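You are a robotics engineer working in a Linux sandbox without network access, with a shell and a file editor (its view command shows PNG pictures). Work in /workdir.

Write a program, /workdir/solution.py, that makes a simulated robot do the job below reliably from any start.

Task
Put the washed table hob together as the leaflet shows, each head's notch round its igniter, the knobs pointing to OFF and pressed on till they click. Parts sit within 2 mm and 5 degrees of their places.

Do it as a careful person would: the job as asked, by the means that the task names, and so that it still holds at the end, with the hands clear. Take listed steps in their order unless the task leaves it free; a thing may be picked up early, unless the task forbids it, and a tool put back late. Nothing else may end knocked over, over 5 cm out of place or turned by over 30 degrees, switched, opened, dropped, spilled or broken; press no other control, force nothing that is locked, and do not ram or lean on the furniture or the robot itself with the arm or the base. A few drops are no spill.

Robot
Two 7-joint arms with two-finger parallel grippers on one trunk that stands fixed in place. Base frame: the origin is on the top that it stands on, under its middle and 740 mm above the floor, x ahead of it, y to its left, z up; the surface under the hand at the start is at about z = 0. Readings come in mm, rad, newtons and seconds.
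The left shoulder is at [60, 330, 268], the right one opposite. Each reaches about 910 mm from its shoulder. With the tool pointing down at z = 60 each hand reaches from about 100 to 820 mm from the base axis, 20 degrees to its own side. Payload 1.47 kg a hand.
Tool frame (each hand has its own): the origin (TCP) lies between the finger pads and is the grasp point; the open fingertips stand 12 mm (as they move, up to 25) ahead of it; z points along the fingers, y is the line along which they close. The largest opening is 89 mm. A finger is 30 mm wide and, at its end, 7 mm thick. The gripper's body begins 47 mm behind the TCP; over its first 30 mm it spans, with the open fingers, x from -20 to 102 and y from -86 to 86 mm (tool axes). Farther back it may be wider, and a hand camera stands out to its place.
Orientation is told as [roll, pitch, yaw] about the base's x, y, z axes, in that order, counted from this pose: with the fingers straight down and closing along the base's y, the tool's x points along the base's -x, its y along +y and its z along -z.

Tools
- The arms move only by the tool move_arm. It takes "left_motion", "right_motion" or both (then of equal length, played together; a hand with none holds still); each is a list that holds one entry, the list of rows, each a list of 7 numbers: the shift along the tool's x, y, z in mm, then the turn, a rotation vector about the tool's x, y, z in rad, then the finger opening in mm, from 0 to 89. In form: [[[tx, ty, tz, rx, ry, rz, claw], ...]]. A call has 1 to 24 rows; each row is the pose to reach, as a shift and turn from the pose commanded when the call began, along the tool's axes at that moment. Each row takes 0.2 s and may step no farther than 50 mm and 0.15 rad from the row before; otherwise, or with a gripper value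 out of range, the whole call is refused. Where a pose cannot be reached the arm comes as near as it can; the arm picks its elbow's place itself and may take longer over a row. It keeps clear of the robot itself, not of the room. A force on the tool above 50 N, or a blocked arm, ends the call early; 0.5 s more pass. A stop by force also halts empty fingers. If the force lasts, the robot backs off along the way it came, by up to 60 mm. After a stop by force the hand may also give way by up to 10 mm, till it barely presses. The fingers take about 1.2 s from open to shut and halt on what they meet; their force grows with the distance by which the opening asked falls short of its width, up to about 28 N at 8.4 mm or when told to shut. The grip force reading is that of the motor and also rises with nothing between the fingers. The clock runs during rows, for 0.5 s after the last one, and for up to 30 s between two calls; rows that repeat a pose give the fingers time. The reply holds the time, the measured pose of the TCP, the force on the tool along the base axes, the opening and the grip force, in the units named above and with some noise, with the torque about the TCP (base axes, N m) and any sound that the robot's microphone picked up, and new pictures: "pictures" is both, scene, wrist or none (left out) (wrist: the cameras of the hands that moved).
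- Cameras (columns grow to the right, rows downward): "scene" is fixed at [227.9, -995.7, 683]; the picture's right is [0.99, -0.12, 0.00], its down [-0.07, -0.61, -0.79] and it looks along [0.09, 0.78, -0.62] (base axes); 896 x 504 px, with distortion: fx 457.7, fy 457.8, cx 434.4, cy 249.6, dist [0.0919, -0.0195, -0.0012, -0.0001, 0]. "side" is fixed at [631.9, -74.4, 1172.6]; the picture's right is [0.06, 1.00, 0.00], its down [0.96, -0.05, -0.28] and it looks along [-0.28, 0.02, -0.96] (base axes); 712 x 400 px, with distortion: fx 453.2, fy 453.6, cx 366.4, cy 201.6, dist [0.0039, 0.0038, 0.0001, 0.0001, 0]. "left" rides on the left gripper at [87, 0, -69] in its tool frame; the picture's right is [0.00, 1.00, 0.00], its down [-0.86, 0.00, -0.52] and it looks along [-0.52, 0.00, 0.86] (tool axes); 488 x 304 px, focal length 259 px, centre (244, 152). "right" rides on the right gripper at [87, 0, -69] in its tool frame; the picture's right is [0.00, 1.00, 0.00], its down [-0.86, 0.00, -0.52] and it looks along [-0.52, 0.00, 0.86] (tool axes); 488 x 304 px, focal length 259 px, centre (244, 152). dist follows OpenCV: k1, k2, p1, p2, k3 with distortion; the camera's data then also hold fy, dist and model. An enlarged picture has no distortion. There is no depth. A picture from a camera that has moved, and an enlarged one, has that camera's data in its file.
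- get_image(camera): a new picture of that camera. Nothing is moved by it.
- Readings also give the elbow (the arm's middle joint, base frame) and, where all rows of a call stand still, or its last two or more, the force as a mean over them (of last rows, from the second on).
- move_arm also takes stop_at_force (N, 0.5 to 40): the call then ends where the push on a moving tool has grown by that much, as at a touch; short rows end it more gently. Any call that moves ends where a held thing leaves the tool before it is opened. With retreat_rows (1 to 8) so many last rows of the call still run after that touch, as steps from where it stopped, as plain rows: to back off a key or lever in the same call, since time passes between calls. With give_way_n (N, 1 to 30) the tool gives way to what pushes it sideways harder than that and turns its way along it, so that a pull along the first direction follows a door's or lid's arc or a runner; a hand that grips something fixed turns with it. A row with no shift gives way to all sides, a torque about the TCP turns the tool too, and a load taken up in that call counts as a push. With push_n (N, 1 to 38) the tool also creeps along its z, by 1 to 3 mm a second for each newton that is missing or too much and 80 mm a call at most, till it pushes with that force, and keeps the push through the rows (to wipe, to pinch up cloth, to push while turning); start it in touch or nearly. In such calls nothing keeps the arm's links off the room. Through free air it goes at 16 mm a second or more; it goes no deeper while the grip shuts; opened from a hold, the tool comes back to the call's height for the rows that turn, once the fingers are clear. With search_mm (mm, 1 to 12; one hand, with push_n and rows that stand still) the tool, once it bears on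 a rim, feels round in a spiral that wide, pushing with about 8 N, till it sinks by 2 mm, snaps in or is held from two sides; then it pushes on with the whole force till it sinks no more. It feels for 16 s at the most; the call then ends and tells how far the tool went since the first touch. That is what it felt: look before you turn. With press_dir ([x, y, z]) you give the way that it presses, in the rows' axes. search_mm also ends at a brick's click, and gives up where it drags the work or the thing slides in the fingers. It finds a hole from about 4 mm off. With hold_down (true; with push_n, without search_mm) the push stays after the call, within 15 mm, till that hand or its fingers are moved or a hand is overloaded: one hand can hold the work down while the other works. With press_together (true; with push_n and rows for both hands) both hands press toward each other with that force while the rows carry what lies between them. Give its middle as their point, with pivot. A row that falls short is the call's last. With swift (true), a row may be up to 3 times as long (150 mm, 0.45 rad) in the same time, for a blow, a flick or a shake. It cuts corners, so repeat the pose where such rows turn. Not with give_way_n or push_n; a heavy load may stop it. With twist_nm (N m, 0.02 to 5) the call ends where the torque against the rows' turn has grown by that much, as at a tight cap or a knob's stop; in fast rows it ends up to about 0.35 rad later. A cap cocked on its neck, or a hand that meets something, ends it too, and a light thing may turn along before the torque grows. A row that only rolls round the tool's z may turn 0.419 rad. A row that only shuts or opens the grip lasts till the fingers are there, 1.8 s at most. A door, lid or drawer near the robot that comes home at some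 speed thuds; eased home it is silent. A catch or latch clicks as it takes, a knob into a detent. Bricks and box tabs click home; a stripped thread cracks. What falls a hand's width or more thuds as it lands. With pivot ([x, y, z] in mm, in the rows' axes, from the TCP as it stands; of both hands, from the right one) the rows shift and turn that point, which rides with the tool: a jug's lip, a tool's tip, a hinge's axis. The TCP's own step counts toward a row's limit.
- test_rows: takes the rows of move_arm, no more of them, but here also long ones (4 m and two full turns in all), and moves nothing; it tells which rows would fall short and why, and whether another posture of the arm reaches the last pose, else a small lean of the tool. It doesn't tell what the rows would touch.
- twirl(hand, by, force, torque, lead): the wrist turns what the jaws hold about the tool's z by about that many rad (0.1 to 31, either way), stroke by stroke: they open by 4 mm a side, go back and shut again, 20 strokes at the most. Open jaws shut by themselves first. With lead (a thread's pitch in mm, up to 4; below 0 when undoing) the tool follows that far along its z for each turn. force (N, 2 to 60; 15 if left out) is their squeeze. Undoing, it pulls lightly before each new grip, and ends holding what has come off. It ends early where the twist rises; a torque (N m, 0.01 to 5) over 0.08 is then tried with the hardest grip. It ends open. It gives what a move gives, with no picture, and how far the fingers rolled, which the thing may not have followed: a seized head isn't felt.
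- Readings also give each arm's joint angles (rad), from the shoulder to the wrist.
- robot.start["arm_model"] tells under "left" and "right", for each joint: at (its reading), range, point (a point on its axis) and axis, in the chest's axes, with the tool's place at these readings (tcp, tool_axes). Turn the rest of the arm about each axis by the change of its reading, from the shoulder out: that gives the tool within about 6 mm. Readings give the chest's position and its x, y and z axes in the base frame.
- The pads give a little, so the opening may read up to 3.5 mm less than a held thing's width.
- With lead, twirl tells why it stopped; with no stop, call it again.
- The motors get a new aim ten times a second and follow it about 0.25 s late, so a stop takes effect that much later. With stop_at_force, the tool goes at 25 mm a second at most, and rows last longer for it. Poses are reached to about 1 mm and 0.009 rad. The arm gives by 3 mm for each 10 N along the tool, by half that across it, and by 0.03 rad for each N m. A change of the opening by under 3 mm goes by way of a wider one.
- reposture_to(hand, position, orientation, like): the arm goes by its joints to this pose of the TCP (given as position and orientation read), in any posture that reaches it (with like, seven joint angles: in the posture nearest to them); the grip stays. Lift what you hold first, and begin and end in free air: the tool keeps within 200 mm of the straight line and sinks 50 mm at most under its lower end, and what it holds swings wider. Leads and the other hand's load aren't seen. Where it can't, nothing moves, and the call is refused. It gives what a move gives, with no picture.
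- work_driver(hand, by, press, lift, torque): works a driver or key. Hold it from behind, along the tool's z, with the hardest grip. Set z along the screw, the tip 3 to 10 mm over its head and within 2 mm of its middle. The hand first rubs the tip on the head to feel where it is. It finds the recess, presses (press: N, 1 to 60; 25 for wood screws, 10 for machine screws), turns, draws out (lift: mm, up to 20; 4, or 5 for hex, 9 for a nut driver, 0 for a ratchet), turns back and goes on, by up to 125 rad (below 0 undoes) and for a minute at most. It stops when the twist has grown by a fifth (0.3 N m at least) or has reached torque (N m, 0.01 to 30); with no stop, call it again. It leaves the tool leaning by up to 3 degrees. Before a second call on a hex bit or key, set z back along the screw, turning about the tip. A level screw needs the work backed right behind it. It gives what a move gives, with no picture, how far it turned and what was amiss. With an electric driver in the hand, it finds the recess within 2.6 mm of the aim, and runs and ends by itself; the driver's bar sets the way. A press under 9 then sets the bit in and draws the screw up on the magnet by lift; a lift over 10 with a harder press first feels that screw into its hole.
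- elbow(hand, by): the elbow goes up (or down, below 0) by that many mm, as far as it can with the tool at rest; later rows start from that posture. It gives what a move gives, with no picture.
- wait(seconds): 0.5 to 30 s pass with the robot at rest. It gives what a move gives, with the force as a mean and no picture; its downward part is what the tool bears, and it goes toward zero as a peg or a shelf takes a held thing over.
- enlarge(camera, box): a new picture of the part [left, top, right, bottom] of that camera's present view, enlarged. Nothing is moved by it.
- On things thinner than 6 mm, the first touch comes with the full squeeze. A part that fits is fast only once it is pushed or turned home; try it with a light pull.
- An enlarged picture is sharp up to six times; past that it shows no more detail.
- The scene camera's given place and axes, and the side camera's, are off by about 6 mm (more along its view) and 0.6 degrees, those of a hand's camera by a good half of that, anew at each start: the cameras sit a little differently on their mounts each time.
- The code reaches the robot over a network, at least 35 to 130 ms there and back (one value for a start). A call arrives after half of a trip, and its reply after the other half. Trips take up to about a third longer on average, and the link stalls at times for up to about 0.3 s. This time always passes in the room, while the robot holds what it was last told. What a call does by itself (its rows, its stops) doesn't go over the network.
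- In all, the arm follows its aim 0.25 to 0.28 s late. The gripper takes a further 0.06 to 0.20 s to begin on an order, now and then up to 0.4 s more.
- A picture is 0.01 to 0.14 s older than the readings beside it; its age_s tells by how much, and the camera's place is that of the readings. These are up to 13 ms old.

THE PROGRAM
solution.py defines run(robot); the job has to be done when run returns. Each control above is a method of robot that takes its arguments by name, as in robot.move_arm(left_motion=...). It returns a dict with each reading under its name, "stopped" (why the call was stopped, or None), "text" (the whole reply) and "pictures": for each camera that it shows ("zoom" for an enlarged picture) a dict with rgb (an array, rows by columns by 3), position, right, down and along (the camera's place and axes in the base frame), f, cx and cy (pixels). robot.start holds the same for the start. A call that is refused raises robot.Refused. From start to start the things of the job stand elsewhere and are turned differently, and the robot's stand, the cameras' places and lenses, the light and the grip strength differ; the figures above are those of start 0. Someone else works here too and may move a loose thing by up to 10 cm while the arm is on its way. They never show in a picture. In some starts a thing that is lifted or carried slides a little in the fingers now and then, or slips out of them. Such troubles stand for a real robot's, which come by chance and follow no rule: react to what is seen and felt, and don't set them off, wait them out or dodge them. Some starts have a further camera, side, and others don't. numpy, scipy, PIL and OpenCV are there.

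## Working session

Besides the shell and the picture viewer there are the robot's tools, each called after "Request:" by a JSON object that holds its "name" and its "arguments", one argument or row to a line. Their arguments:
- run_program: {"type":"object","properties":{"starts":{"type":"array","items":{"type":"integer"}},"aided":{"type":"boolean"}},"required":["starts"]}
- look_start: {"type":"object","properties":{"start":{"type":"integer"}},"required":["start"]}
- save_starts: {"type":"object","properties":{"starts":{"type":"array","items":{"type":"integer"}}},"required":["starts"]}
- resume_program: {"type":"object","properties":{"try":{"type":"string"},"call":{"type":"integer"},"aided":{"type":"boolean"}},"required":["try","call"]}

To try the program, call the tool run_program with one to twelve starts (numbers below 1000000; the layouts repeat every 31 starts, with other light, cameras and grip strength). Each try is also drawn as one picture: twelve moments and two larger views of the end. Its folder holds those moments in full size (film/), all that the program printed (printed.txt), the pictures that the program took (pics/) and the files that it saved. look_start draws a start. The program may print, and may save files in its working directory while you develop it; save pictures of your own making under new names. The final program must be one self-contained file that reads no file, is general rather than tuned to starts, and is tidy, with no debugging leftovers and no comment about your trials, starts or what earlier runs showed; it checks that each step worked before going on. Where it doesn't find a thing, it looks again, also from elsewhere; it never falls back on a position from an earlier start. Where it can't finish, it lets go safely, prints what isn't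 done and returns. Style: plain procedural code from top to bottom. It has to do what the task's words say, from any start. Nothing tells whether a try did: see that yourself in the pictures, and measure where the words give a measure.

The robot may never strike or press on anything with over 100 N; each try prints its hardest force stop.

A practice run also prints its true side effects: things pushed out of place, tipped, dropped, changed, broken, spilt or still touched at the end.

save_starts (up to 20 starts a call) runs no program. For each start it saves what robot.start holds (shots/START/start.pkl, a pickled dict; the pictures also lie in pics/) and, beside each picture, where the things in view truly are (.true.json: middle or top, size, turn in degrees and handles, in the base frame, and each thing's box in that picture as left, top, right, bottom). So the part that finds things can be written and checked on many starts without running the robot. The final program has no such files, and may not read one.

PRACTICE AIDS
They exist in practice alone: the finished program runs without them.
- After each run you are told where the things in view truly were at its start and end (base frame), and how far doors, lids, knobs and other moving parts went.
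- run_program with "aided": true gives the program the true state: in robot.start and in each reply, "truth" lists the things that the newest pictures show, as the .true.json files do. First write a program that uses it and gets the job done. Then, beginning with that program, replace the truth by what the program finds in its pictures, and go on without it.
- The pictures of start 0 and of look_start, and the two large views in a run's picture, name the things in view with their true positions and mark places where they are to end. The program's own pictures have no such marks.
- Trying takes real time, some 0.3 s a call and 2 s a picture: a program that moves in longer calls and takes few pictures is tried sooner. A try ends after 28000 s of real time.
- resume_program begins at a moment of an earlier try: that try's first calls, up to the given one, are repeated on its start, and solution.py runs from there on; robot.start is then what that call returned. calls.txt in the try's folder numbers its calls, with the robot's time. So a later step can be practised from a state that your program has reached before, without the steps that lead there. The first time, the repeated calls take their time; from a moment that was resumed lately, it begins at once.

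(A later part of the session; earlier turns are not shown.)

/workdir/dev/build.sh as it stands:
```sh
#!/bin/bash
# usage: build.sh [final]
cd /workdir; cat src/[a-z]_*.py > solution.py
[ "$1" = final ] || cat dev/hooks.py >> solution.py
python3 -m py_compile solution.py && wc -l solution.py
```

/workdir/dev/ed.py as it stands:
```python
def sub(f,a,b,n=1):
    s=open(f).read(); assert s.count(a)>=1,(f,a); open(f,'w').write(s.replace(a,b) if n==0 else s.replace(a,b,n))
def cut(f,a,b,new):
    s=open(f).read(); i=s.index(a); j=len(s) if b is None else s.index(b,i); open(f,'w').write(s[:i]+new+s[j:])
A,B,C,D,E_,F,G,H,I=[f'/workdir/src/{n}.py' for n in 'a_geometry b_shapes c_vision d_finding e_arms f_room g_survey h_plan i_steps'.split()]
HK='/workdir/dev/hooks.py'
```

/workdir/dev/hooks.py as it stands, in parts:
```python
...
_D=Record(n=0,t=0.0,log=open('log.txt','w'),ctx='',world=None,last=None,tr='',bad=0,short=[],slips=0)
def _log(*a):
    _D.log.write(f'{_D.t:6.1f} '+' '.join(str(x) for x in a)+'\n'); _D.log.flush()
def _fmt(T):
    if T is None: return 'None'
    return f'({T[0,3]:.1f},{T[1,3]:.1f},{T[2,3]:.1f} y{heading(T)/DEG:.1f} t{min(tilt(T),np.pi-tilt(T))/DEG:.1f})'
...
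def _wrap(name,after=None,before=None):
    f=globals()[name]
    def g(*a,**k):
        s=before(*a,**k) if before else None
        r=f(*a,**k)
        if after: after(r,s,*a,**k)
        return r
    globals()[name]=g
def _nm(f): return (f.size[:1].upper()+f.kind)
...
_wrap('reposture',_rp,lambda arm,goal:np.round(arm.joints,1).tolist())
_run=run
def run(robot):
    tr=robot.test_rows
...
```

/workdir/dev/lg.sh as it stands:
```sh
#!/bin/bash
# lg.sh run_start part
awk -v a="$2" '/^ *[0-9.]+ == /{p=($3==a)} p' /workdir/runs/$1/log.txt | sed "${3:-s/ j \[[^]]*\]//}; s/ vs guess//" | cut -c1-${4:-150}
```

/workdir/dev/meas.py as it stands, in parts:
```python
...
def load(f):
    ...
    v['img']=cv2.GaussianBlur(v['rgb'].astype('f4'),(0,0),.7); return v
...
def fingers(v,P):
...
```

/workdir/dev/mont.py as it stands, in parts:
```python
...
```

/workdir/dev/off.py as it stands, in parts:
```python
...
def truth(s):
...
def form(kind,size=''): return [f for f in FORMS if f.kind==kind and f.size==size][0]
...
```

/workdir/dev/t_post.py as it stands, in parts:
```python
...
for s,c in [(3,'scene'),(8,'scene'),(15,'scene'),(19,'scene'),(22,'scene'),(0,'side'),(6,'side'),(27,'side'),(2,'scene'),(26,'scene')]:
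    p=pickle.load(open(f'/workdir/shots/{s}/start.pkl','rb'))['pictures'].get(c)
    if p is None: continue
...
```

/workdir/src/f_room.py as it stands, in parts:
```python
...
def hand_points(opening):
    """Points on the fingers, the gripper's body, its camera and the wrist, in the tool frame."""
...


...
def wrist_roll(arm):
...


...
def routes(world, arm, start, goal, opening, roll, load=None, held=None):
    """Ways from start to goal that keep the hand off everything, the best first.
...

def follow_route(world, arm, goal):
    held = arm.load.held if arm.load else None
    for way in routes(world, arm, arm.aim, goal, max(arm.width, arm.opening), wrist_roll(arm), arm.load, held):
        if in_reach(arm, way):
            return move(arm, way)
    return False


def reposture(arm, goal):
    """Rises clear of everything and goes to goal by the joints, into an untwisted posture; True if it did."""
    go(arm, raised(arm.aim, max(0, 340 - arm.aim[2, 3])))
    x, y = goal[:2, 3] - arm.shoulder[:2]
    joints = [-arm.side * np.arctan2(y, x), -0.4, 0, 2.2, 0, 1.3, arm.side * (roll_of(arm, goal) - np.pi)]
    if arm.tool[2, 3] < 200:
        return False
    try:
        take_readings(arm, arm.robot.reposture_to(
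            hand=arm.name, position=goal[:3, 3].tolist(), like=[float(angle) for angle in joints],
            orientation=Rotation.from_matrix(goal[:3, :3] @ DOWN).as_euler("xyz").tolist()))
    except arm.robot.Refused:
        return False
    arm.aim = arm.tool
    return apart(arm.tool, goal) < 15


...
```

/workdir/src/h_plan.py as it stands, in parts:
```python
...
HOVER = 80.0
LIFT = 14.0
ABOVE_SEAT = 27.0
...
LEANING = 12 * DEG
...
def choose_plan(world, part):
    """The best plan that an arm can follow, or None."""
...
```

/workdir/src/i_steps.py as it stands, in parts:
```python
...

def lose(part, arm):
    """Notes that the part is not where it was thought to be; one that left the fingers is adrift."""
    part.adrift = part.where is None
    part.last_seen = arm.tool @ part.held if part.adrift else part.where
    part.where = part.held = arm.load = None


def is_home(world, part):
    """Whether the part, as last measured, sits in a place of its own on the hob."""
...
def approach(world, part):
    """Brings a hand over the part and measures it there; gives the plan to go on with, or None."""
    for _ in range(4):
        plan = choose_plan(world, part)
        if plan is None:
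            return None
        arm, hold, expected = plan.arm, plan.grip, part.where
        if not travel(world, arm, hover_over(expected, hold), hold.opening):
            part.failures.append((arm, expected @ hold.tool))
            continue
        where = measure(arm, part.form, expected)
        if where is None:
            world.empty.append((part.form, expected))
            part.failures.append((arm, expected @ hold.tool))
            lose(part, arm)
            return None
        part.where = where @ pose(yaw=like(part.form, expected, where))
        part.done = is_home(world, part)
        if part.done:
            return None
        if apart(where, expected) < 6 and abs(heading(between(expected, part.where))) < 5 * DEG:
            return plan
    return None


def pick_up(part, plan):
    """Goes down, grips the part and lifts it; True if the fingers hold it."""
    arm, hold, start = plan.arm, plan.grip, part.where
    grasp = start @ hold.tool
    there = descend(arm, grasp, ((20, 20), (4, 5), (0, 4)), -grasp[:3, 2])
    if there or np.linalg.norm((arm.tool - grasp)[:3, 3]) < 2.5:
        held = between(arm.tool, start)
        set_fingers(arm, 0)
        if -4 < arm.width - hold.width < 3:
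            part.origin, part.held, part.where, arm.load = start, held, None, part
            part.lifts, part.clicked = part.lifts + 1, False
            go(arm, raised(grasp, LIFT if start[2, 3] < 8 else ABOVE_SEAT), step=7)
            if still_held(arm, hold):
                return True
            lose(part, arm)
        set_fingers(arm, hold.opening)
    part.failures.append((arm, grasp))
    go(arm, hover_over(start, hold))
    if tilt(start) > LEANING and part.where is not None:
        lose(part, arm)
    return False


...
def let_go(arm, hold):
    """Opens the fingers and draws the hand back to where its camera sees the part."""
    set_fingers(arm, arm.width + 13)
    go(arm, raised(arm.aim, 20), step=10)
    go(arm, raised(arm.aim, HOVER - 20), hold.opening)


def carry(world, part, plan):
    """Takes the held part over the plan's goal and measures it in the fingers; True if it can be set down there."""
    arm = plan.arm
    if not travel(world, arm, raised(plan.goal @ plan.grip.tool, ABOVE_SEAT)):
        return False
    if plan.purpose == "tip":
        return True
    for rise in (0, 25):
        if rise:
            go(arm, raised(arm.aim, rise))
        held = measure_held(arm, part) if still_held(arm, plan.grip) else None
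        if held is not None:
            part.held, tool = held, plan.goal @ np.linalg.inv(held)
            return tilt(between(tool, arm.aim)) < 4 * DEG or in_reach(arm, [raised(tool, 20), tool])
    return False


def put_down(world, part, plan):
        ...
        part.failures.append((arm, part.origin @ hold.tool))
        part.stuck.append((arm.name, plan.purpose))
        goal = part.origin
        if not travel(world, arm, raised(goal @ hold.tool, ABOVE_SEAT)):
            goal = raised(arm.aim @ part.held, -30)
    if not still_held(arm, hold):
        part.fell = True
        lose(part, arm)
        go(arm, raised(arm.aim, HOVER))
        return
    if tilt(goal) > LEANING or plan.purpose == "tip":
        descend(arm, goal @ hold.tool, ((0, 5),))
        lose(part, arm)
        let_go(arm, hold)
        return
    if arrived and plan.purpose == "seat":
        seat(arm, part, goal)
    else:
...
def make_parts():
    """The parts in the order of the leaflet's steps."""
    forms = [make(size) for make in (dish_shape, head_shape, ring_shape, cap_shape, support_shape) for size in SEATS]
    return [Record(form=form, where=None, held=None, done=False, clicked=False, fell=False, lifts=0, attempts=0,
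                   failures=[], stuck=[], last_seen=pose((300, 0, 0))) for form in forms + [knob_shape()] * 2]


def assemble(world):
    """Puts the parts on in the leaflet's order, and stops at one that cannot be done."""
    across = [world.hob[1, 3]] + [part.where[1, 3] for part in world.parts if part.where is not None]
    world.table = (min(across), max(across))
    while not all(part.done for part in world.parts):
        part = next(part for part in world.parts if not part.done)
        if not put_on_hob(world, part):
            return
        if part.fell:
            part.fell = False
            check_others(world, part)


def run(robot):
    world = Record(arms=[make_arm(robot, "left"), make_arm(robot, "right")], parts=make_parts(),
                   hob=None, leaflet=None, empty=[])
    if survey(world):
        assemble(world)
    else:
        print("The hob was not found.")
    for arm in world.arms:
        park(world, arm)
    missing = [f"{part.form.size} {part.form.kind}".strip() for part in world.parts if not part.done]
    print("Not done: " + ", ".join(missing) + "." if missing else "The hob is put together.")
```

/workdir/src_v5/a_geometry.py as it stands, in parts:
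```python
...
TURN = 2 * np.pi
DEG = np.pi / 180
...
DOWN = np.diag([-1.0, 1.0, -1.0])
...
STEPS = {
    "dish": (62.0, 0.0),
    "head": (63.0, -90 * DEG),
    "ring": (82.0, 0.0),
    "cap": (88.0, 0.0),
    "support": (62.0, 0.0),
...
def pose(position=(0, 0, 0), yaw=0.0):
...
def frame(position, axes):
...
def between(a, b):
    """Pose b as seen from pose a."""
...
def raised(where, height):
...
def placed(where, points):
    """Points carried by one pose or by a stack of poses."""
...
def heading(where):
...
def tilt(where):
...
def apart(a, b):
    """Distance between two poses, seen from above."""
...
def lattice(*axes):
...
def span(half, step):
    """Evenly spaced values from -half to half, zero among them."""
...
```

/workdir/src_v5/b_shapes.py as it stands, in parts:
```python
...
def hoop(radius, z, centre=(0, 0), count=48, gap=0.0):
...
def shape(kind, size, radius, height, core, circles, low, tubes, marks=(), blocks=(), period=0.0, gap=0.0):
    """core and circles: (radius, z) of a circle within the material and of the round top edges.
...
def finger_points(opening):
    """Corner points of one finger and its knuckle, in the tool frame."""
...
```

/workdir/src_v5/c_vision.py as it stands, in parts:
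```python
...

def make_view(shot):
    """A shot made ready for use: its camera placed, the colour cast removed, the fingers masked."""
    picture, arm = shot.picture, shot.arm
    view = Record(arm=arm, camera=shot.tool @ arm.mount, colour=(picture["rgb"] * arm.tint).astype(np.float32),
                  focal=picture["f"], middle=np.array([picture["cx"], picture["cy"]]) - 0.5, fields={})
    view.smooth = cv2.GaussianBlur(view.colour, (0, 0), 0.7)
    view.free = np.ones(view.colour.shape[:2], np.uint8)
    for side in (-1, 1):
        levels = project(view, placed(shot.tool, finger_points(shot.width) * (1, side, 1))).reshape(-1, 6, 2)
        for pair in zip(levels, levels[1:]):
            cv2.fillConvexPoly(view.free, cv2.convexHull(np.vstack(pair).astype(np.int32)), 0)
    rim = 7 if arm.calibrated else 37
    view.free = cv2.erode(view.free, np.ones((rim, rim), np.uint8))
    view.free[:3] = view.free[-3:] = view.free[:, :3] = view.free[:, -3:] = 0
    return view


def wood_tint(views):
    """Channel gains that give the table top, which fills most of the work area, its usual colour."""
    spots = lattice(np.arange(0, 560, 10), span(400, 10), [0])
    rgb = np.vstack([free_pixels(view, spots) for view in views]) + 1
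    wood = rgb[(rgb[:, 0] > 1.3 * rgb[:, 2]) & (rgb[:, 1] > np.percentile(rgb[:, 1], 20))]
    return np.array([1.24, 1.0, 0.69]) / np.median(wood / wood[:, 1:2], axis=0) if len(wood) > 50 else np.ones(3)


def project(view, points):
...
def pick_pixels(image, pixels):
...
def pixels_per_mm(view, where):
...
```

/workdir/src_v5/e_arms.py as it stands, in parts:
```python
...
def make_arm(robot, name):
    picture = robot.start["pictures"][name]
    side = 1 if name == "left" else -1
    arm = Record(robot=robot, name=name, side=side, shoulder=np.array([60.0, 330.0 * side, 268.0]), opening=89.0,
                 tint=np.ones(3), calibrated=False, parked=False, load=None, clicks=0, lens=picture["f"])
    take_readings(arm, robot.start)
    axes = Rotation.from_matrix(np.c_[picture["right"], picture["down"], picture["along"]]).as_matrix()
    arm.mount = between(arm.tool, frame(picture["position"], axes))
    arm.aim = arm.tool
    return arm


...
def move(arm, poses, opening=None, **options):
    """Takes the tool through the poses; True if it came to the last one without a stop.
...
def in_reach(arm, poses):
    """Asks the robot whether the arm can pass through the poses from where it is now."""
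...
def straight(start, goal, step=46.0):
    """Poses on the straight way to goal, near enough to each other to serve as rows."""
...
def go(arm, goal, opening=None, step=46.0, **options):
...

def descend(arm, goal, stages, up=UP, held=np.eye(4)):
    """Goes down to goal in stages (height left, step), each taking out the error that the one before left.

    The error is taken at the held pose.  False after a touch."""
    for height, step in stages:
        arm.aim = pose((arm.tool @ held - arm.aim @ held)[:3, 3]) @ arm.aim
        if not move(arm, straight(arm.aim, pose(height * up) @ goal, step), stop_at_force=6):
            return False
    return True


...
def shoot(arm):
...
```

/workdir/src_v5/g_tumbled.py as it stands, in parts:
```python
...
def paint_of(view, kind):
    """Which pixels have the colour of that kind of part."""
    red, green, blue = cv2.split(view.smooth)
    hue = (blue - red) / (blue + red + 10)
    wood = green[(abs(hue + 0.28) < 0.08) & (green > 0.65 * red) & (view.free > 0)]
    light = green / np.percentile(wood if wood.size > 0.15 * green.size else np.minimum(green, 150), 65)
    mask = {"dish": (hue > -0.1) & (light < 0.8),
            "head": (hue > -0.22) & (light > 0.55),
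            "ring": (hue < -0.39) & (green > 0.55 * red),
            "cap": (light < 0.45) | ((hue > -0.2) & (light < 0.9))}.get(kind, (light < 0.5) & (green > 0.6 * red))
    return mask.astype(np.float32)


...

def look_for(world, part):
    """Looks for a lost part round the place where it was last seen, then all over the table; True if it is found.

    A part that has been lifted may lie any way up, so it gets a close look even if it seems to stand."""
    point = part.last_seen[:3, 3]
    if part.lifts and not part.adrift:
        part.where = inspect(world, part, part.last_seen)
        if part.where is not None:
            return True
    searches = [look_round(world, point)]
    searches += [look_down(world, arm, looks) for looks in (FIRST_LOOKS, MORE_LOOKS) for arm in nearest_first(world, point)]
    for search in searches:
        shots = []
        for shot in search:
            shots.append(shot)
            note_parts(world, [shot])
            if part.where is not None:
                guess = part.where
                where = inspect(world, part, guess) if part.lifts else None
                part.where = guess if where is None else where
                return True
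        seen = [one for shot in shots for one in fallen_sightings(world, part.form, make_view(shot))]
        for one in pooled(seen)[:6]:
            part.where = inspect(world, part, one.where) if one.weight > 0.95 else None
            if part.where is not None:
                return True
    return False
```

View /workdir/dev/scenes.png

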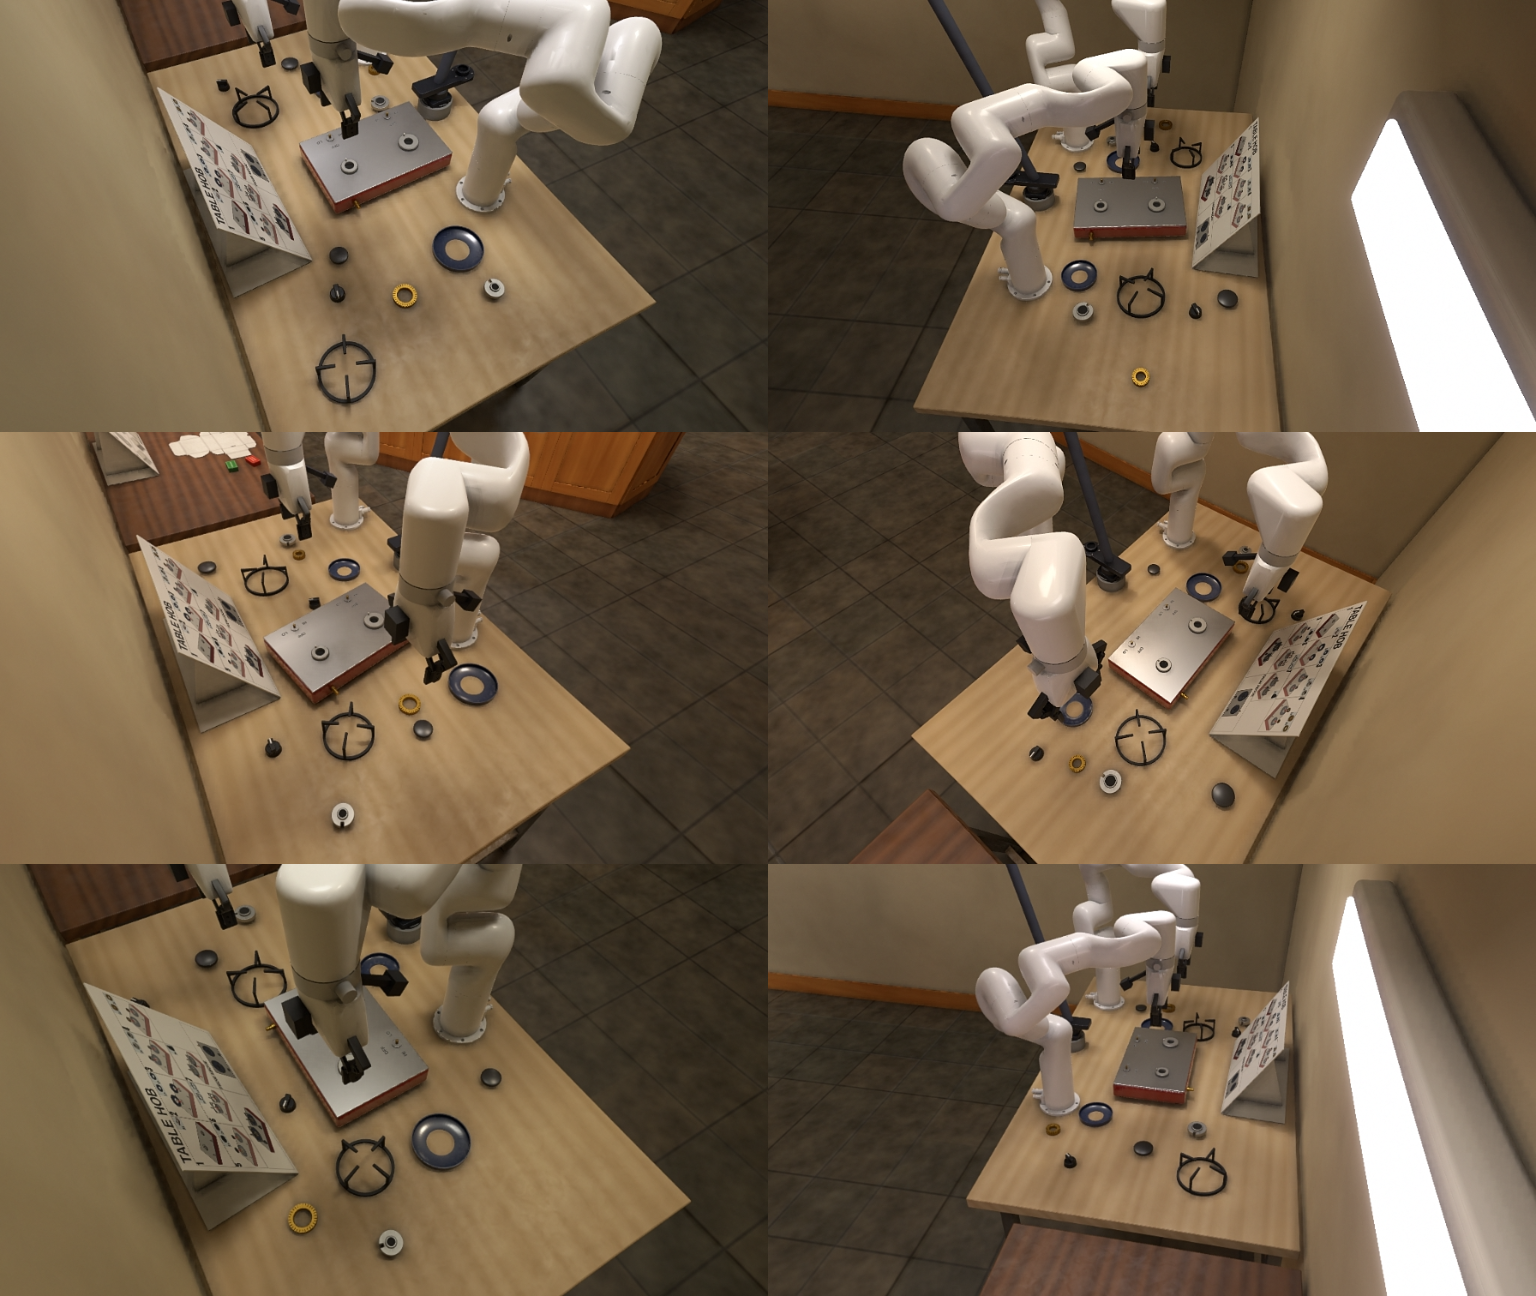

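```bash
cd /workdir; python3 dev/t_scene.py
```

```text
0 [ 1 -4] he0.83
1 [ 2 -6] 
2 [-2  3] he0.83
3 [0 5] di0.46
4 [ 0 -1] 
5 [3 8] 
6 [-6 -1] he0.73
7 [-2 -1] 
8 [-4  3] he0.69
9 [-4 -2] 
10 [ 2 -3] 
11 [-5  3] 
12 [-3  3] he0.88
13 [ 4 -5] he0.83
14 [0 0] 
15 [4 3] 
16 [-6  0] 
17 [0 2] 
18 [3 4] 
19 [3 1] he0.94
20 [0 3] 
21 [ 3 -1] ri0.00
22 [-1  0] 
23 [-3  1] 
24 [-5 -5] su0.67
25 [2 0] 
26 [-2  1] di0.94
27 [3 0] 
28 [ 7 -6] he0.92
29 [3 6] he0.92
30 [-3  2] 
dish [(15, 0.02), (25, 0.04), (35, 0.49), (50, 0.72), (80, 0.75)]
head [(15, 0.09), (25, 0.62), (35, 0.78), (50, 0.83), (80, 0.79)]
ring [(15, 0.09), (25, 0.55), (35, 0.77), (50, 0.9), (80, 0.87)]
cap [(15, 0.02), (25, 0.58), (35, 0.83), (50, 0.91), (80, 0.89)]
support [(15, 0.18), (25, 0.77), (35, 0.93), (50, 0.93), (80, 0.88)]
knob [(15, 0.08), (25, 0.61), (35, 0.72), (50, 0.81), (80, 0.75)]
```

```bash
cd /workdir; rm -rf src_v6; cp -r src src_v6; python3 - <<'E'
exec(open('/workdir/dev/ed.py').read())
T='/workdir/src/g_tumbled.py'
cut(C,'def make_view(shot):','def wood_tint','''def camera_of(picture):
    return frame(picture["position"], Rotation.from_matrix(np.c_[picture["right"], picture["down"], picture["along"]]).as_matrix())


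def plain_view(picture, camera, tint):
    """A picture made ready for use: its camera placed and its colour cast removed."""
    colour = (picture["rgb"] * tint).astype(np.float32)
    free = np.pad(np.ones(np.subtract(colour.shape[:2], 6), np.uint8), 3)
    return Record(camera=camera, colour=colour, smooth=cv2.GaussianBlur(colour, (0, 0), 0.7), free=free,
                  focal=picture["f"], middle=np.array([picture["cx"], picture["cy"]]) - 0.5, fields={})


def make_view(shot):
    """The view of a hand camera's shot, with the fingers masked."""
    view = plain_view(shot.picture, shot.tool @ shot.arm.mount, shot.arm.tint)
    view.arm, clear = shot.arm, np.ones_like(view.free)
    for side in (-1, 1):
        levels = project(view, placed(shot.tool, finger_points(shot.width) * (1, side, 1))).reshape(-1, 6, 2)
        for pair in zip(levels, levels[1:]):
            cv2.fillConvexPoly(clear, cv2.convexHull(np.vstack(pair).astype(np.int32)), 0)
    rim = 7 if shot.arm.calibrated else 37
    view.free *= cv2.erode(clear, np.ones((rim, rim), np.uint8))
    return view


''')
sub(E_,'''    axes = Rotation.from_matrix(np.c_[picture["right"], picture["down"], picture["along"]]).as_matrix()
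    arm.mount = between(arm.tool, frame(picture["position"], axes))
''','''    arm.mount = between(arm.tool, camera_of(picture))
''')
sub(T,'''    """Which pixels have the colour of that kind of part."""''','''    """Which pixels have the colour of that kind of part, or of the table."""''')
sub(T,'''    mask = {"dish":''','''    mask = {"table": (abs(hue + 0.28) < 0.07) & (light > 0.55),
            "dish":''')
open(T,'a').write('''# ------------------------------------------------------------- moved parts

def scene_view(world):
    """The view of the fixed camera, taken as an enlargement since that has no distortion."""
    robot = world.arms[0].robot
    rows, columns = robot.start["pictures"]["scene"]["rgb"].shape[:2]
    picture = robot.enlarge(camera="scene", box=[0, 0, columns, rows])["pictures"]["zoom"]
    view = plain_view(picture, camera_of(picture), np.ones(3))
    view.smooth *= wood_tint([view])
    view.middle += world.scene_shift
    return view


def bareness(view, parts, shifts):
    """For each part and each shift in pixels, the share of its place at which the picture shows bare table."""
    table = paint_of(view, "table") * view.free
    places = [project(view, placed(part.where, hoop(*part.form.core)[:, :3])) for part in parts]
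    return np.array([pick_pixels(table, pixels + shifts[:, None]).mean(1) for pixels in places])


def align_scene(world):
    """Finds the shift of the fixed camera's picture that puts the known parts in their places."""
    shifts, known = lattice(span(20, 1), span(20, 1)), [part for part in world.parts if part.where is not None]
    if known:
        world.scene_shift = shifts[bareness(scene_view(world), known, shifts).sum(0).argmin()]


def track_others(world, target, views):
    """Looks for any part, tall enough to be hit by a load, that the views show to be gone; True if one was."""
    for part in world.parts:
        if part is not target and part.watched and part.where is not None and not part.done:
            for view in views:
                shifts = lattice(span(1, 0.125), span(1, 0.125)) * max(11 * pixels_per_mm(view, part.where), 4.5)
                if bareness(view, [part], shifts).min() > 0.38:
                    part.watched = False
                    part.last_seen, part.where, part.adrift = part.where, None, False
                    look_for(world, part)
                    return True
    return False


''')
E
tail -50 src/g_tumbled.py | head -12
cat > dev/t_scene.py <<'E'
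from off import *
def scene_of(picture):
    lens = np.array([[picture["f"], 0, picture["cx"]], [0, picture["fy"], picture["cy"]], [0, 0, 1]])
    p=dict(picture); p['rgb']=cv2.undistort(picture["rgb"], lens, np.array(picture["dist"]))
    view=plain_view(p,camera_of(p),np.ones(3)); view.smooth*=wood_tint([view]); return view
rng=np.random.default_rng(0); det={}; ims=[]
for s in range(31):
    v=scene_of(pickle.load(open(f'shots/{s}/start.pkl','rb'))['pictures']['scene'])
    parts=[Record(form=form(k,z),where=P) for k,z,P in truth(s) if k in STEPS]
    shifts=lattice(span(20,1),span(20,1)); best=shifts[bareness(v,parts,shifts).sum(0).argmin()]; v.middle+=best
    def b(p): return bareness(v,[p],lattice(span(1, 0.125), span(1, 0.125)) * max(11 * pixels_per_mm(v, p.where), 4.5)).min()
    print(s,best,' '.join(f'{p.form.kind[:2]}{b(p):.2f}' for p in parts if b(p)>0.1),end=' | ')
    for p in parts:
      if p.form.height>20:
        for d in (15,25,35,50,80):
            for a in rng.uniform(0,TURN,2):
                det.setdefault((p.form.kind,d),[]).append(b(Record(form=p.form,where=pose((d*np.cos(a),d*np.sin(a),0))@p.where)))
    if s in(24,5,29,21): ims.append(cv2.resize((paint_of(v,'table')*255).astype('u1'),(768,432)))
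for k in ('head','support','knob'): print(k,[ (d,round(float(np.mean(np.array(det[k,d])>0.38)),2)) for d in (15,25,35,50,80)])
cv2.imwrite('dev/scenes.png',np.vstack([np.hstack(ims[i:i+2]) for i in (0,2)]))
E
python3 dev/t_scene.py
```

```text
                return True
        seen = [one for shot in shots for one in fallen_sightings(world, part.form, make_view(shot))]
        for one in pooled(seen)[:6]:
            part.where = inspect(world, part, one.where) if one.weight > 0.95 else None
            if part.where is not None:
                return True
    return False


# ------------------------------------------------------------- moved parts

def scene_view(world):
0 [ 1 -5]  | 1 [ 2 -6]  | 2 [-2  3] he0.17 | 3 [0 6] di0.56 | 4 [ 0 -1]  | 5 [3 8]  | 6 [-7 -1] he0.21 | 7 [-2 -1]  | 8 [-4  3] he0.21 | 9 [-4 -2]  | 10 [ 1 -3]  | 11 [-5  3]  | 12 [-4  3]  | 13 [ 4 -5]  | 14 [ 0 -1]  | 15 [3 4]  | 16 [-7  0]  | 17 [0 1]  | 18 [3 4]  | 19 [3 1]  | 20 [1 3]  | 21 [ 3 -1] ri1.00 | 22 [-1  0]  | 23 [-2  1]  | 24 [-5 -5] su0.42 | 25 [2 0]  | 26 [-1  2]  | 27 [3 0]  | 28 [ 7 -5]  | 29 [4 6]  | 30 [-3  3]  | head [(15, 0.0), (25, 0.15), (35, 0.61), (50, 0.77), (80, 0.76)]
support [(15, 0.03), (25, 0.49), (35, 0.76), (50, 0.9), (80, 0.88)]
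knob [(15, 0.0), (25, 0.26), (35, 0.65), (50, 0.68), (80, 0.61)]
```

View /workdir/dev/scenes.png

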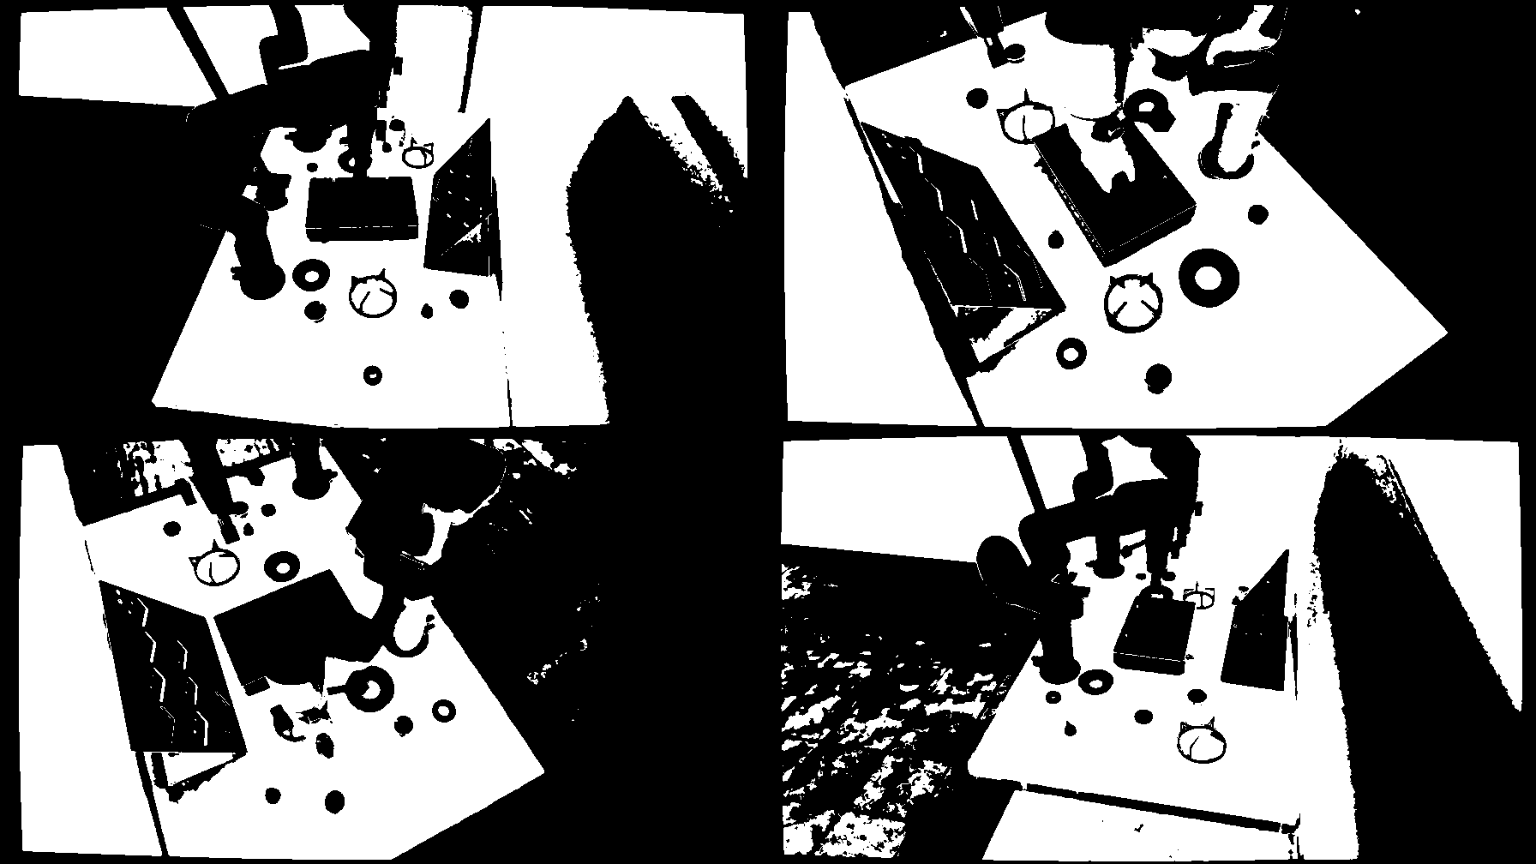

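```bash
cd /workdir; for t in "3.0" "3.5"; do sed "s/max(11 \* pixels_per_mm(v, p.where), 4.5)/max(7 * pixels_per_mm(v, p.where), $t)/" dev/t_scene.py > dev/t_scene2.py; python3 dev/t_scene2.py | sed 's/[0-9]* \[[ 0-9-]*\]  | //g'; done
```

```text
2 [-2  3] he0.19 | 3 [0 6] di0.58 | 6 [-7 -1] he0.23 | 8 [-4  3] he0.33 | 12 [-4  3] he0.12 | 21 [ 3 -1] ri1.00 | 24 [-5 -5] su0.42 | head [(15, 0.02), (25, 0.4), (35, 0.74), (50, 0.84), (80, 0.8)]
support [(15, 0.16), (25, 0.74), (35, 0.86), (50, 0.91), (80, 0.89)]
knob [(15, 0.04), (25, 0.53), (35, 0.83), (50, 0.77), (80, 0.67)]
2 [-2  3] he0.15 | 3 [0 6] di0.56 | 6 [-7 -1] he0.23 | 8 [-4  3] he0.33 | 12 [-4  3] he0.10 | 21 [ 3 -1] ri1.00 | 24 [-5 -5] su0.42 | head [(15, 0.02), (25, 0.33), (35, 0.7), (50, 0.82), (80, 0.77)]
support [(15, 0.12), (25, 0.69), (35, 0.85), (50, 0.92), (80, 0.89)]
knob [(15, 0.04), (25, 0.48), (35, 0.79), (50, 0.73), (80, 0.66)]
```

```bash
cd /workdir; python3 - <<'E'
exec(open('/workdir/dev/ed.py').read())
T='/workdir/src/g_tumbled.py'
sub(T,'''    view.smooth *= wood_tint([view])
    view.middle += world.scene_shift
''','''    view.middle += world.scene_shift
    for arm in world.arms:
        hand = placed(arm.tool, np.vstack([hand_points(89), hoop(60, -330)[:, :3]]))
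        cv2.fillConvexPoly(view.free, cv2.convexHull(project(view, hand).astype(np.int32)), 0)
    view.smooth *= wood_tint([view])
''')
sub(T,'''    """The view of the fixed camera, taken as an enlargement since that has no distortion."""''','''    """The view of the fixed camera with the hands masked, taken as an enlargement since that has no distortion."""''')
cut(T,'def track_others',None,'''def track_others(world, target, views):
    """Looks for a part, tall enough to be hit by a load, that the views show to be gone; True if there was one."""
    for part in world.parts:
        if part is not target and not part.done and part.where is not None and part.form.height > 20 and part.alarms < 2:
            for view in views:
                play = max(7 * pixels_per_mm(view, part.where), 3.0)
                if bareness(view, [part], play * lattice(span(1, 0.125), span(1, 0.125))).min() > 0.38:
                    part.alarms += 1
                    lose(part)
                    look_for(world, part)
                    return True
    return False


''')
sub(I,'''def lose(part, arm):
    """Notes that the part is not where it was thought to be; one that left the fingers is adrift."""
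    part.adrift = part.where is None
    part.last_seen = arm.tool @ part.held if part.adrift else part.where
    part.where = part.held = arm.load = None


''','')
sub(T,'''def look_for(world, part):''','''def lose(part, arm=None):
    """Notes that the part is not where it was thought to be; one that has left the arm's fingers is adrift."""
    part.last_seen, part.adrift = part.where, arm is not None
    if part.adrift:
        part.last_seen, arm.load = arm.tool @ part.held, None
    part.where = part.held = None


def look_for(world, part):''')
sub(I,'''            part.failures.append((arm, expected @ hold.tool))
            lose(part, arm)''','''            part.failures.append((arm, expected @ hold.tool))
            lose(part)''')
sub(I,'''    if tilt(start) > LEANING and part.where is not None:
        lose(part, arm)''','''    if tilt(start) > LEANING and part.where is not None:
        lose(part)''')
sub(I,'''    for _ in range(4):
        plan = choose_plan(world, part)''','''    for _ in range(4):
        track_others(world, part, [scene_view(world)])
        plan = choose_plan(world, part)''')
sub(I,'''        if apart(where, expected) < 6 and abs(heading(between(expected, part.where))) < 5 * DEG:
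            return plan''','''        unmoved = apart(where, expected) < 6 and abs(heading(between(expected, part.where))) < 5 * DEG
        if unmoved and not track_others(world, part, [scene_view(world), make_view(shoot(arm))]):
            return plan''')
sub(I,'lifts=0, attempts=0,\n                   failures','lifts=0, attempts=0, alarms=0,\n                   failures')
sub(I,'''    world.table = (min(across), max(across))
''','''    world.table = (min(across), max(across))
    align_scene(world)
''')
sub(I,'hob=None, leaflet=None, empty=[])','hob=None, leaflet=None, empty=[], scene_shift=np.zeros(2))')
# backing off
sub(E_,'''def descend(arm''','''def rise(arm, height, opening=None, step=46.0):
    """Goes straight up, or back along the fingers where the arm cannot do that."""
    goal = raised(arm.aim, height)
    if tilt(goal @ DOWN) > 5 * DEG and not in_reach(arm, [goal]):
        goal = arm.aim @ pose((0, 0, -height))
    go(arm, goal, opening, step)


def descend(arm''')
sub(I,'go(arm, raised(grasp, LIFT if start[2, 3] < 8 else ABOVE_SEAT), step=7)','rise(arm, LIFT if start[2, 3] < 8 else ABOVE_SEAT, step=7)')
sub(I,'''    go(arm, raised(arm.aim, 20), step=10)
    go(arm, raised(arm.aim, HOVER - 20), hold.opening)''','''    rise(arm, 20, step=10)
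    rise(arm, HOVER - 20, hold.opening)''')
sub(I,'        go(arm, raised(arm.aim, HOVER))\n','        rise(arm, HOVER)\n')
sub(I,'''    for rise in (0, 25):
        if rise:
            go(arm, raised(arm.aim, rise))''','''    for height in (0, 25):
        if height:
            rise(arm, height)''')
cut(F,'def follow_route','def reposture','''def follow_route(world, arm, goal):
    """Takes the first route that is in reach, if need be after drawing back along the fingers."""
    held = arm.load.held if arm.load else None
    for back in (0, 80):
        start = arm.aim @ pose((0, 0, -back))
        lead = straight(arm.aim, start, 20) if back else []
        for way in routes(world, arm, start, goal, max(arm.width, arm.opening), wrist_roll(arm), arm.load, held):
            if in_reach(arm, lead + way):
                return move(arm, lead + way)
    return False


''')
sub(F,'    go(arm, raised(arm.aim, max(0, 340 - arm.aim[2, 3])))\n','''    for height in (120, 340):
        if arm.aim[2, 3] < height:
            rise(arm, height - arm.aim[2, 3])
''')
sub(HK,"_run=run\n",'''def _sc(r,s,world):
    _D.nsc=getattr(_D,'nsc',0)+1; _D.sc=r
_wrap('scene_view',_sc)
_wrap('align_scene',lambda r,s,world:_log('scene shift',world.scene_shift,_D.sc.colour.shape,round(_D.sc.focal)))
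def _bn(r,s,view,parts,shifts):
    if len(parts)==1 and r.min()>0.2:
        p=parts[0]; nm=f'bare{_D.nsc:03d}{_nm(p.form)}.png'; _log('   bare',nm,'hand' if hasattr(view,'arm') else 'scene',f'{r.min():.2f}',_fmt(p.where))
        im=np.clip(view.colour*(0.6+0.4*view.free[...,None]),0,255).astype('u1')[:,:,::-1].copy()
        for q in project(view,placed(p.where,hoop(*p.form.core,count=12)[:,:3])): cv2.circle(im,tuple(int(x) for x in q.round()),1,(0,255,0),-1)
        cv2.imwrite(nm,im)
        if r.min()>0.38: _D.short.append('gone:'+_nm(p.form))
_wrap('bareness',_bn)
_run=run
''')
E
grep -n "lose(" src/*.py; dev/build.sh; dev/lg.sh 023_start83 knob 's/ j \[[^]]*\]//' 230 | head -40
```

```text
src/e_arms.py:111:def shoot_close(arm, point, half):
src/f_room.py:179:        if z.max() < 700 and not any(np.allclose(poses, other) for other in ways):
src/f_room.py:183:                if not np.allclose(where, way[-1], atol=1e-3):
src/g_survey.py:30:                close += [shoot_close(arm, seat, 42)] + ([shoot_close(arm, spindle, 32)] if far else [])
src/g_tumbled.py:193:                views.append(make_view(shoot_close(arm, middle, form.radius + 25)))
src/g_tumbled.py:217:def lose(part, arm=None):
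src/g_tumbled.py:292:                    lose(part)
src/i_steps.py:8:    return make_view(shoot_close(arm, middle_of(form, where), form.radius + extra))
src/i_steps.py:112:            lose(part)
src/i_steps.py:138:            lose(part, arm)
src/i_steps.py:143:        lose(part)
src/i_steps.py:214:        lose(part, arm)
src/i_steps.py:219:        lose(part, arm)
1971 solution.py
 543.1 == knob (510.1,315.2,0.0 y32.0 t0.0)
 543.1  plan left seat cost1.6 w12 (510.1,315.2,40.1 y-148.0 t0.0) roll214-> (246.0,158.1,105.1 y180.0 t0.0) roll223
 547.7   standing s071.pkl q0.71 (511.3,314.9,-0.0 y45.1 t0.0) [0.9 -0.9 -0.0 |0.0 -0.0 13.1]
 547.7  plan left seat cost1.6 w12 (511.3,314.9,40.1 y-134.9 t0.0) roll227-> (246.0,158.1,105.1 y180.0 t0.0) roll223
 550.7   standing s072.pkl q0.66 (511.3,314.7,-0.0 y44.7 t0.0) [-0.2 -0.2 -0.0 |-0.0 -0.0 -0.4]
 560.7   pick False w 30.1
 560.7  plan left seat cost2.5 w12 (511.3,314.7,40.1 y44.7 t0.0) roll47-> (246.0,158.1,105.1 y-0.0 t0.0) roll43
 568.2   standing s073.pkl q0.17 None [-21.5 -8.0 0.0 |-0.0 0.0 -152.9]
 573.5   look_for True near [511. 315.  -0.] (485.7,291.6,0.0 tilt0 az-24)
 573.5  plan left seat cost3.7 w35 (485.7,291.6,26.6 y-170.3 t0.0) roll195-> (246.0,158.1,91.6 y120.0 t0.0) roll163
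 577.2   standing s075.pkl q0.64 (485.8,291.9,-0.0 y67.2 t0.0) [0.3 0.0 -0.0 |0.0 -0.0 -2.5]
 586.2   pick True w 34.8
 590.4   held s076.pkl q0.64 w 34.8 slide(tool) [-0.6 0.8 2.0 |0.6 3.2 2.4]
 595.8    ! left (246.9,157.0,91.7 y122.8 t3.4) w 34.8 F [ 0.1  0.6 -0.8] None {'heard': 'snap'}
 595.8   lowered short -1.9 xy err [-0.4  0.9] F [ 0.1  0.6 -0.8] w 34.8
 599.5   seated s077.pkl q0.72 (246.0,158.1,65.0 y1.9 t0.0) [0.0 -0.0 -0.0 |0.0 -0.0 2.0]
 599.5 == knob (689.0,-110.0,0.0 y-13.0 t0.0)
 612.7   reposture left True [-2.8, 1.4, 2.5, 2.1, -0.9, 2.2, 1.1] [-1.5, -0.6, -0.0, 2.2, -0.0, 1.5, 0.0]
 612.7    unreachable right (689.1,-112.1,28.5 y-88.0 t10.0) right hand would fall short: row 20 (row 20: the arm would meet the other arm; short by 6.0 mm and 0.0 rad; another posture of the arm reaches the last pose)
 612.7  plan left seat cost6.6 w35 (688.8,-104.5,29.9 y-88.0 t27.0) roll299-> (244.6,340.4,94.9 y-75.0 t27.0) roll247
 628.0    no route left (687.8,-71.8,113.4 y-86.6 t24.3) (687.5,-68.2,101.1 y-88.0 t27.0) every row is in reach
 633.7    no route left (532.3,307.9,161.4 y-89.3 t20.1) (60.0,640.0,360.0 y-90.0 t0.0) every row is in reach
 638.5   reposture left True [-1.1, 0.2, 1.1, 2.1, 0.2, 0.9, 1.4] [-1.5, -0.6, -0.0, 2.2, -0.0, 1.5, 0.0]
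 638.5    unreachable right (689.1,-112.1,28.5 y-88.0 t10.0) right hand would fall short: row 20 (row 20: the arm would meet the other arm; short by 6.0 mm and 0.0 rad; another posture of the arm reaches the last pose)
 638.5  plan right relay cost3.1 w35 (689.0,-110.0,26.6 y-103.0 t0.0) roll238-> (550.0,-35.0,26.6 y-90.0 t0.0) roll239
 652.6   standing s078.pkl q0.67 (690.8,-102.6,-0.0 y-56.8 t0.0) [0.2 7.6 -0.0 |0.0 0.0 -43.8]
 665.0  plan left seat cost5.9 w35 (684.1,-104.9,29.6 y18.2 t36.0) roll63-> (244.1,328.3,94.6 y75.0 t36.0) roll120
 680.1   standing s079.pkl q0.57 (691.2,-102.3,-0.0 y-57.8 t0.0) [-0.1 0.5 -0.0 |-0.0 -0.0 -0.9]
 689.2   pick True w 34.2
 697.7   held s080.pkl q0.53 w 31.2 slide(tool) [-17.2 -6.5 12.1 |-6.7 14.7 -5.6]
 699.8   lowered short 31.6 xy err [ 9.3 12.5] F [-1.1 -1.   4.3] w 31.2
 709.7    ! left (236.4,313.6,102.0 y68.0 t44.0) w 31.2 F [-0.38  0.23  6.61] stopped in row 8 (left hand): it sank and bears again, or is held from two sides; the commanded pose is now th {}
 709.7   press 9 {'search_mm': 3} moved [ -1.7  -6.  -15.4] F [-0.38  0.23  6.61]
 711.9   press 22 {} moved [ 0.7 -0.7 -4. ] F [-2.9   3.73 18.2 ]
 716.9   seated s081.pkl q0.59 (246.0,335.1,65.0 y-22.1 t0.0) [0.0 -0.0 -0.0 |-0.0 -0.0 -22.1]
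 716.9  plan left seat cost0.7 w12 (246.0,335.1,105.1 y157.9 t0.0) roll156-> (246.0,335.1,105.1 y180.0 t0.0) roll178
 722.7   seated s082.pkl q0.70 (245.8,335.4,65.0 y-22.4 t0.0) [-0.4 0.2 -0.0 |0.0 -0.0 -0.3]
 731.8   pick True w 12.1
 733.3   held s083.pkl q0.82 w 12.1 slide(tool) [-0.5 -0.9 2.9 |-0.1 3.0 -0.2]
 737.4   lowered short 7.1 xy err [-0.7 -0.4] F [-0.5  0.  -0.1] w 12.1
```

```bash
cd /workdir; grep -n "survey" runs/023_start83/log.txt | cut -c1-400; awk '{print}' runs/023_start83/calls.txt | awk -F'[ ,:]+' '1' | grep -nE " 6(1[2-9]|2[0-9]|3[0-4])\.[0-9]" | cut -c1-260 | head -20; cat runs/023_start83/printed.txt | cut -c1-400 | head; ls runs/023_start83/pics | tail -12; python3 - <<'E'
import json
for t in json.load(open('/workdir/shots/21/pics/000_scene.true.json'))['things']:
    if 'leaf' in t['name'] or 'knob' in t['name'] or 'hob' in t['name']: print(t)
E
```

```text
4: 113.4 survey True hob (333.0,250.1,0.0 y-90.0 t0.0) leaflet (664.0,264.0,0.0 y3.0 t0.0) Ldish(278,557) Sdish(137,91) Lhead(350,-264) Shead(476,674) Lring(593,548) Sring(169,-134) Lcap(497,-168) Scap(95,492) Lsupport(420,-24) Ssupport(440,523) knob(510,315) knob(689,-110)
391:391 612.7 s reposture_to
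392:392 612.9 s test_rows
393:393 613.2 s test_rows
394:394 613.5 s test_rows
395:395 618.5 s move_arm
396:396 623.6 s move_arm
397:397 628.0 s move_arm
398:398 628.6 s test_rows
399:399 633.7 s move_arm
The hob is put together.
repost press:Shead repost SLIP:Sring search:Sring Sring:2picks search:knob knob:2picks repost noroute:knob noroute:knob repost relay:knob press:knob press:knob press:knob knob:2picks refusals 2
466_zoom.json
466_zoom.png
476_zoom.json
476_zoom.png
484_zoom.json
484_zoom.png
488_zoom.json
488_zoom.png
497_zoom.json
497_zoom.png
505_zoom.json
505_zoom.png
{'name': 'table hob body', 'centre': [344.0, 250.0, 40.0], 'size': [350.0, 252.0, 80.0], 'yaw': -90.0, 'tilt': 0, 'foot_top_z': [0.0, 80.0], 'box': [307, 141, 501, 307]}
{'name': 'hob knob', 'centre': [511.0, 315.0, 14.0], 'size': [36.0, 36.0, 28.0], 'yaw': -45.0, 'tilt': 0, 'foot_top_z': [0.0, 28.0], 'box': [326, 268, 345, 291]}
{'name': 'hob knob', 'centre': [691.0, -103.0, 14.0], 'size': [36.0, 36.0, 28.0], 'yaw': -147.0, 'tilt': 0, 'foot_top_z': [0.0, 28.0], 'box': [152, 155, 175, 168]}
{'name': 'table hob leaflet', 'centre': [667.0, 261.0, 133.0], 'size': [420.0, 193.0, 265.0], 'yaw': -87.0, 'tilt': 0, 'foot_top_z': [0.0, 265.0], 'box': [96, 138, 348, 431]}
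```

```bash
cd /workdir; cat > solution.py <<'E'
def run(robot):
    print(robot.start["text"][:1500])
    robot.get_image(camera="scene")
    robot.get_image(camera="left")
    print(robot.wait(seconds=1)["text"][:900])
E
```

```text
(no output)
```

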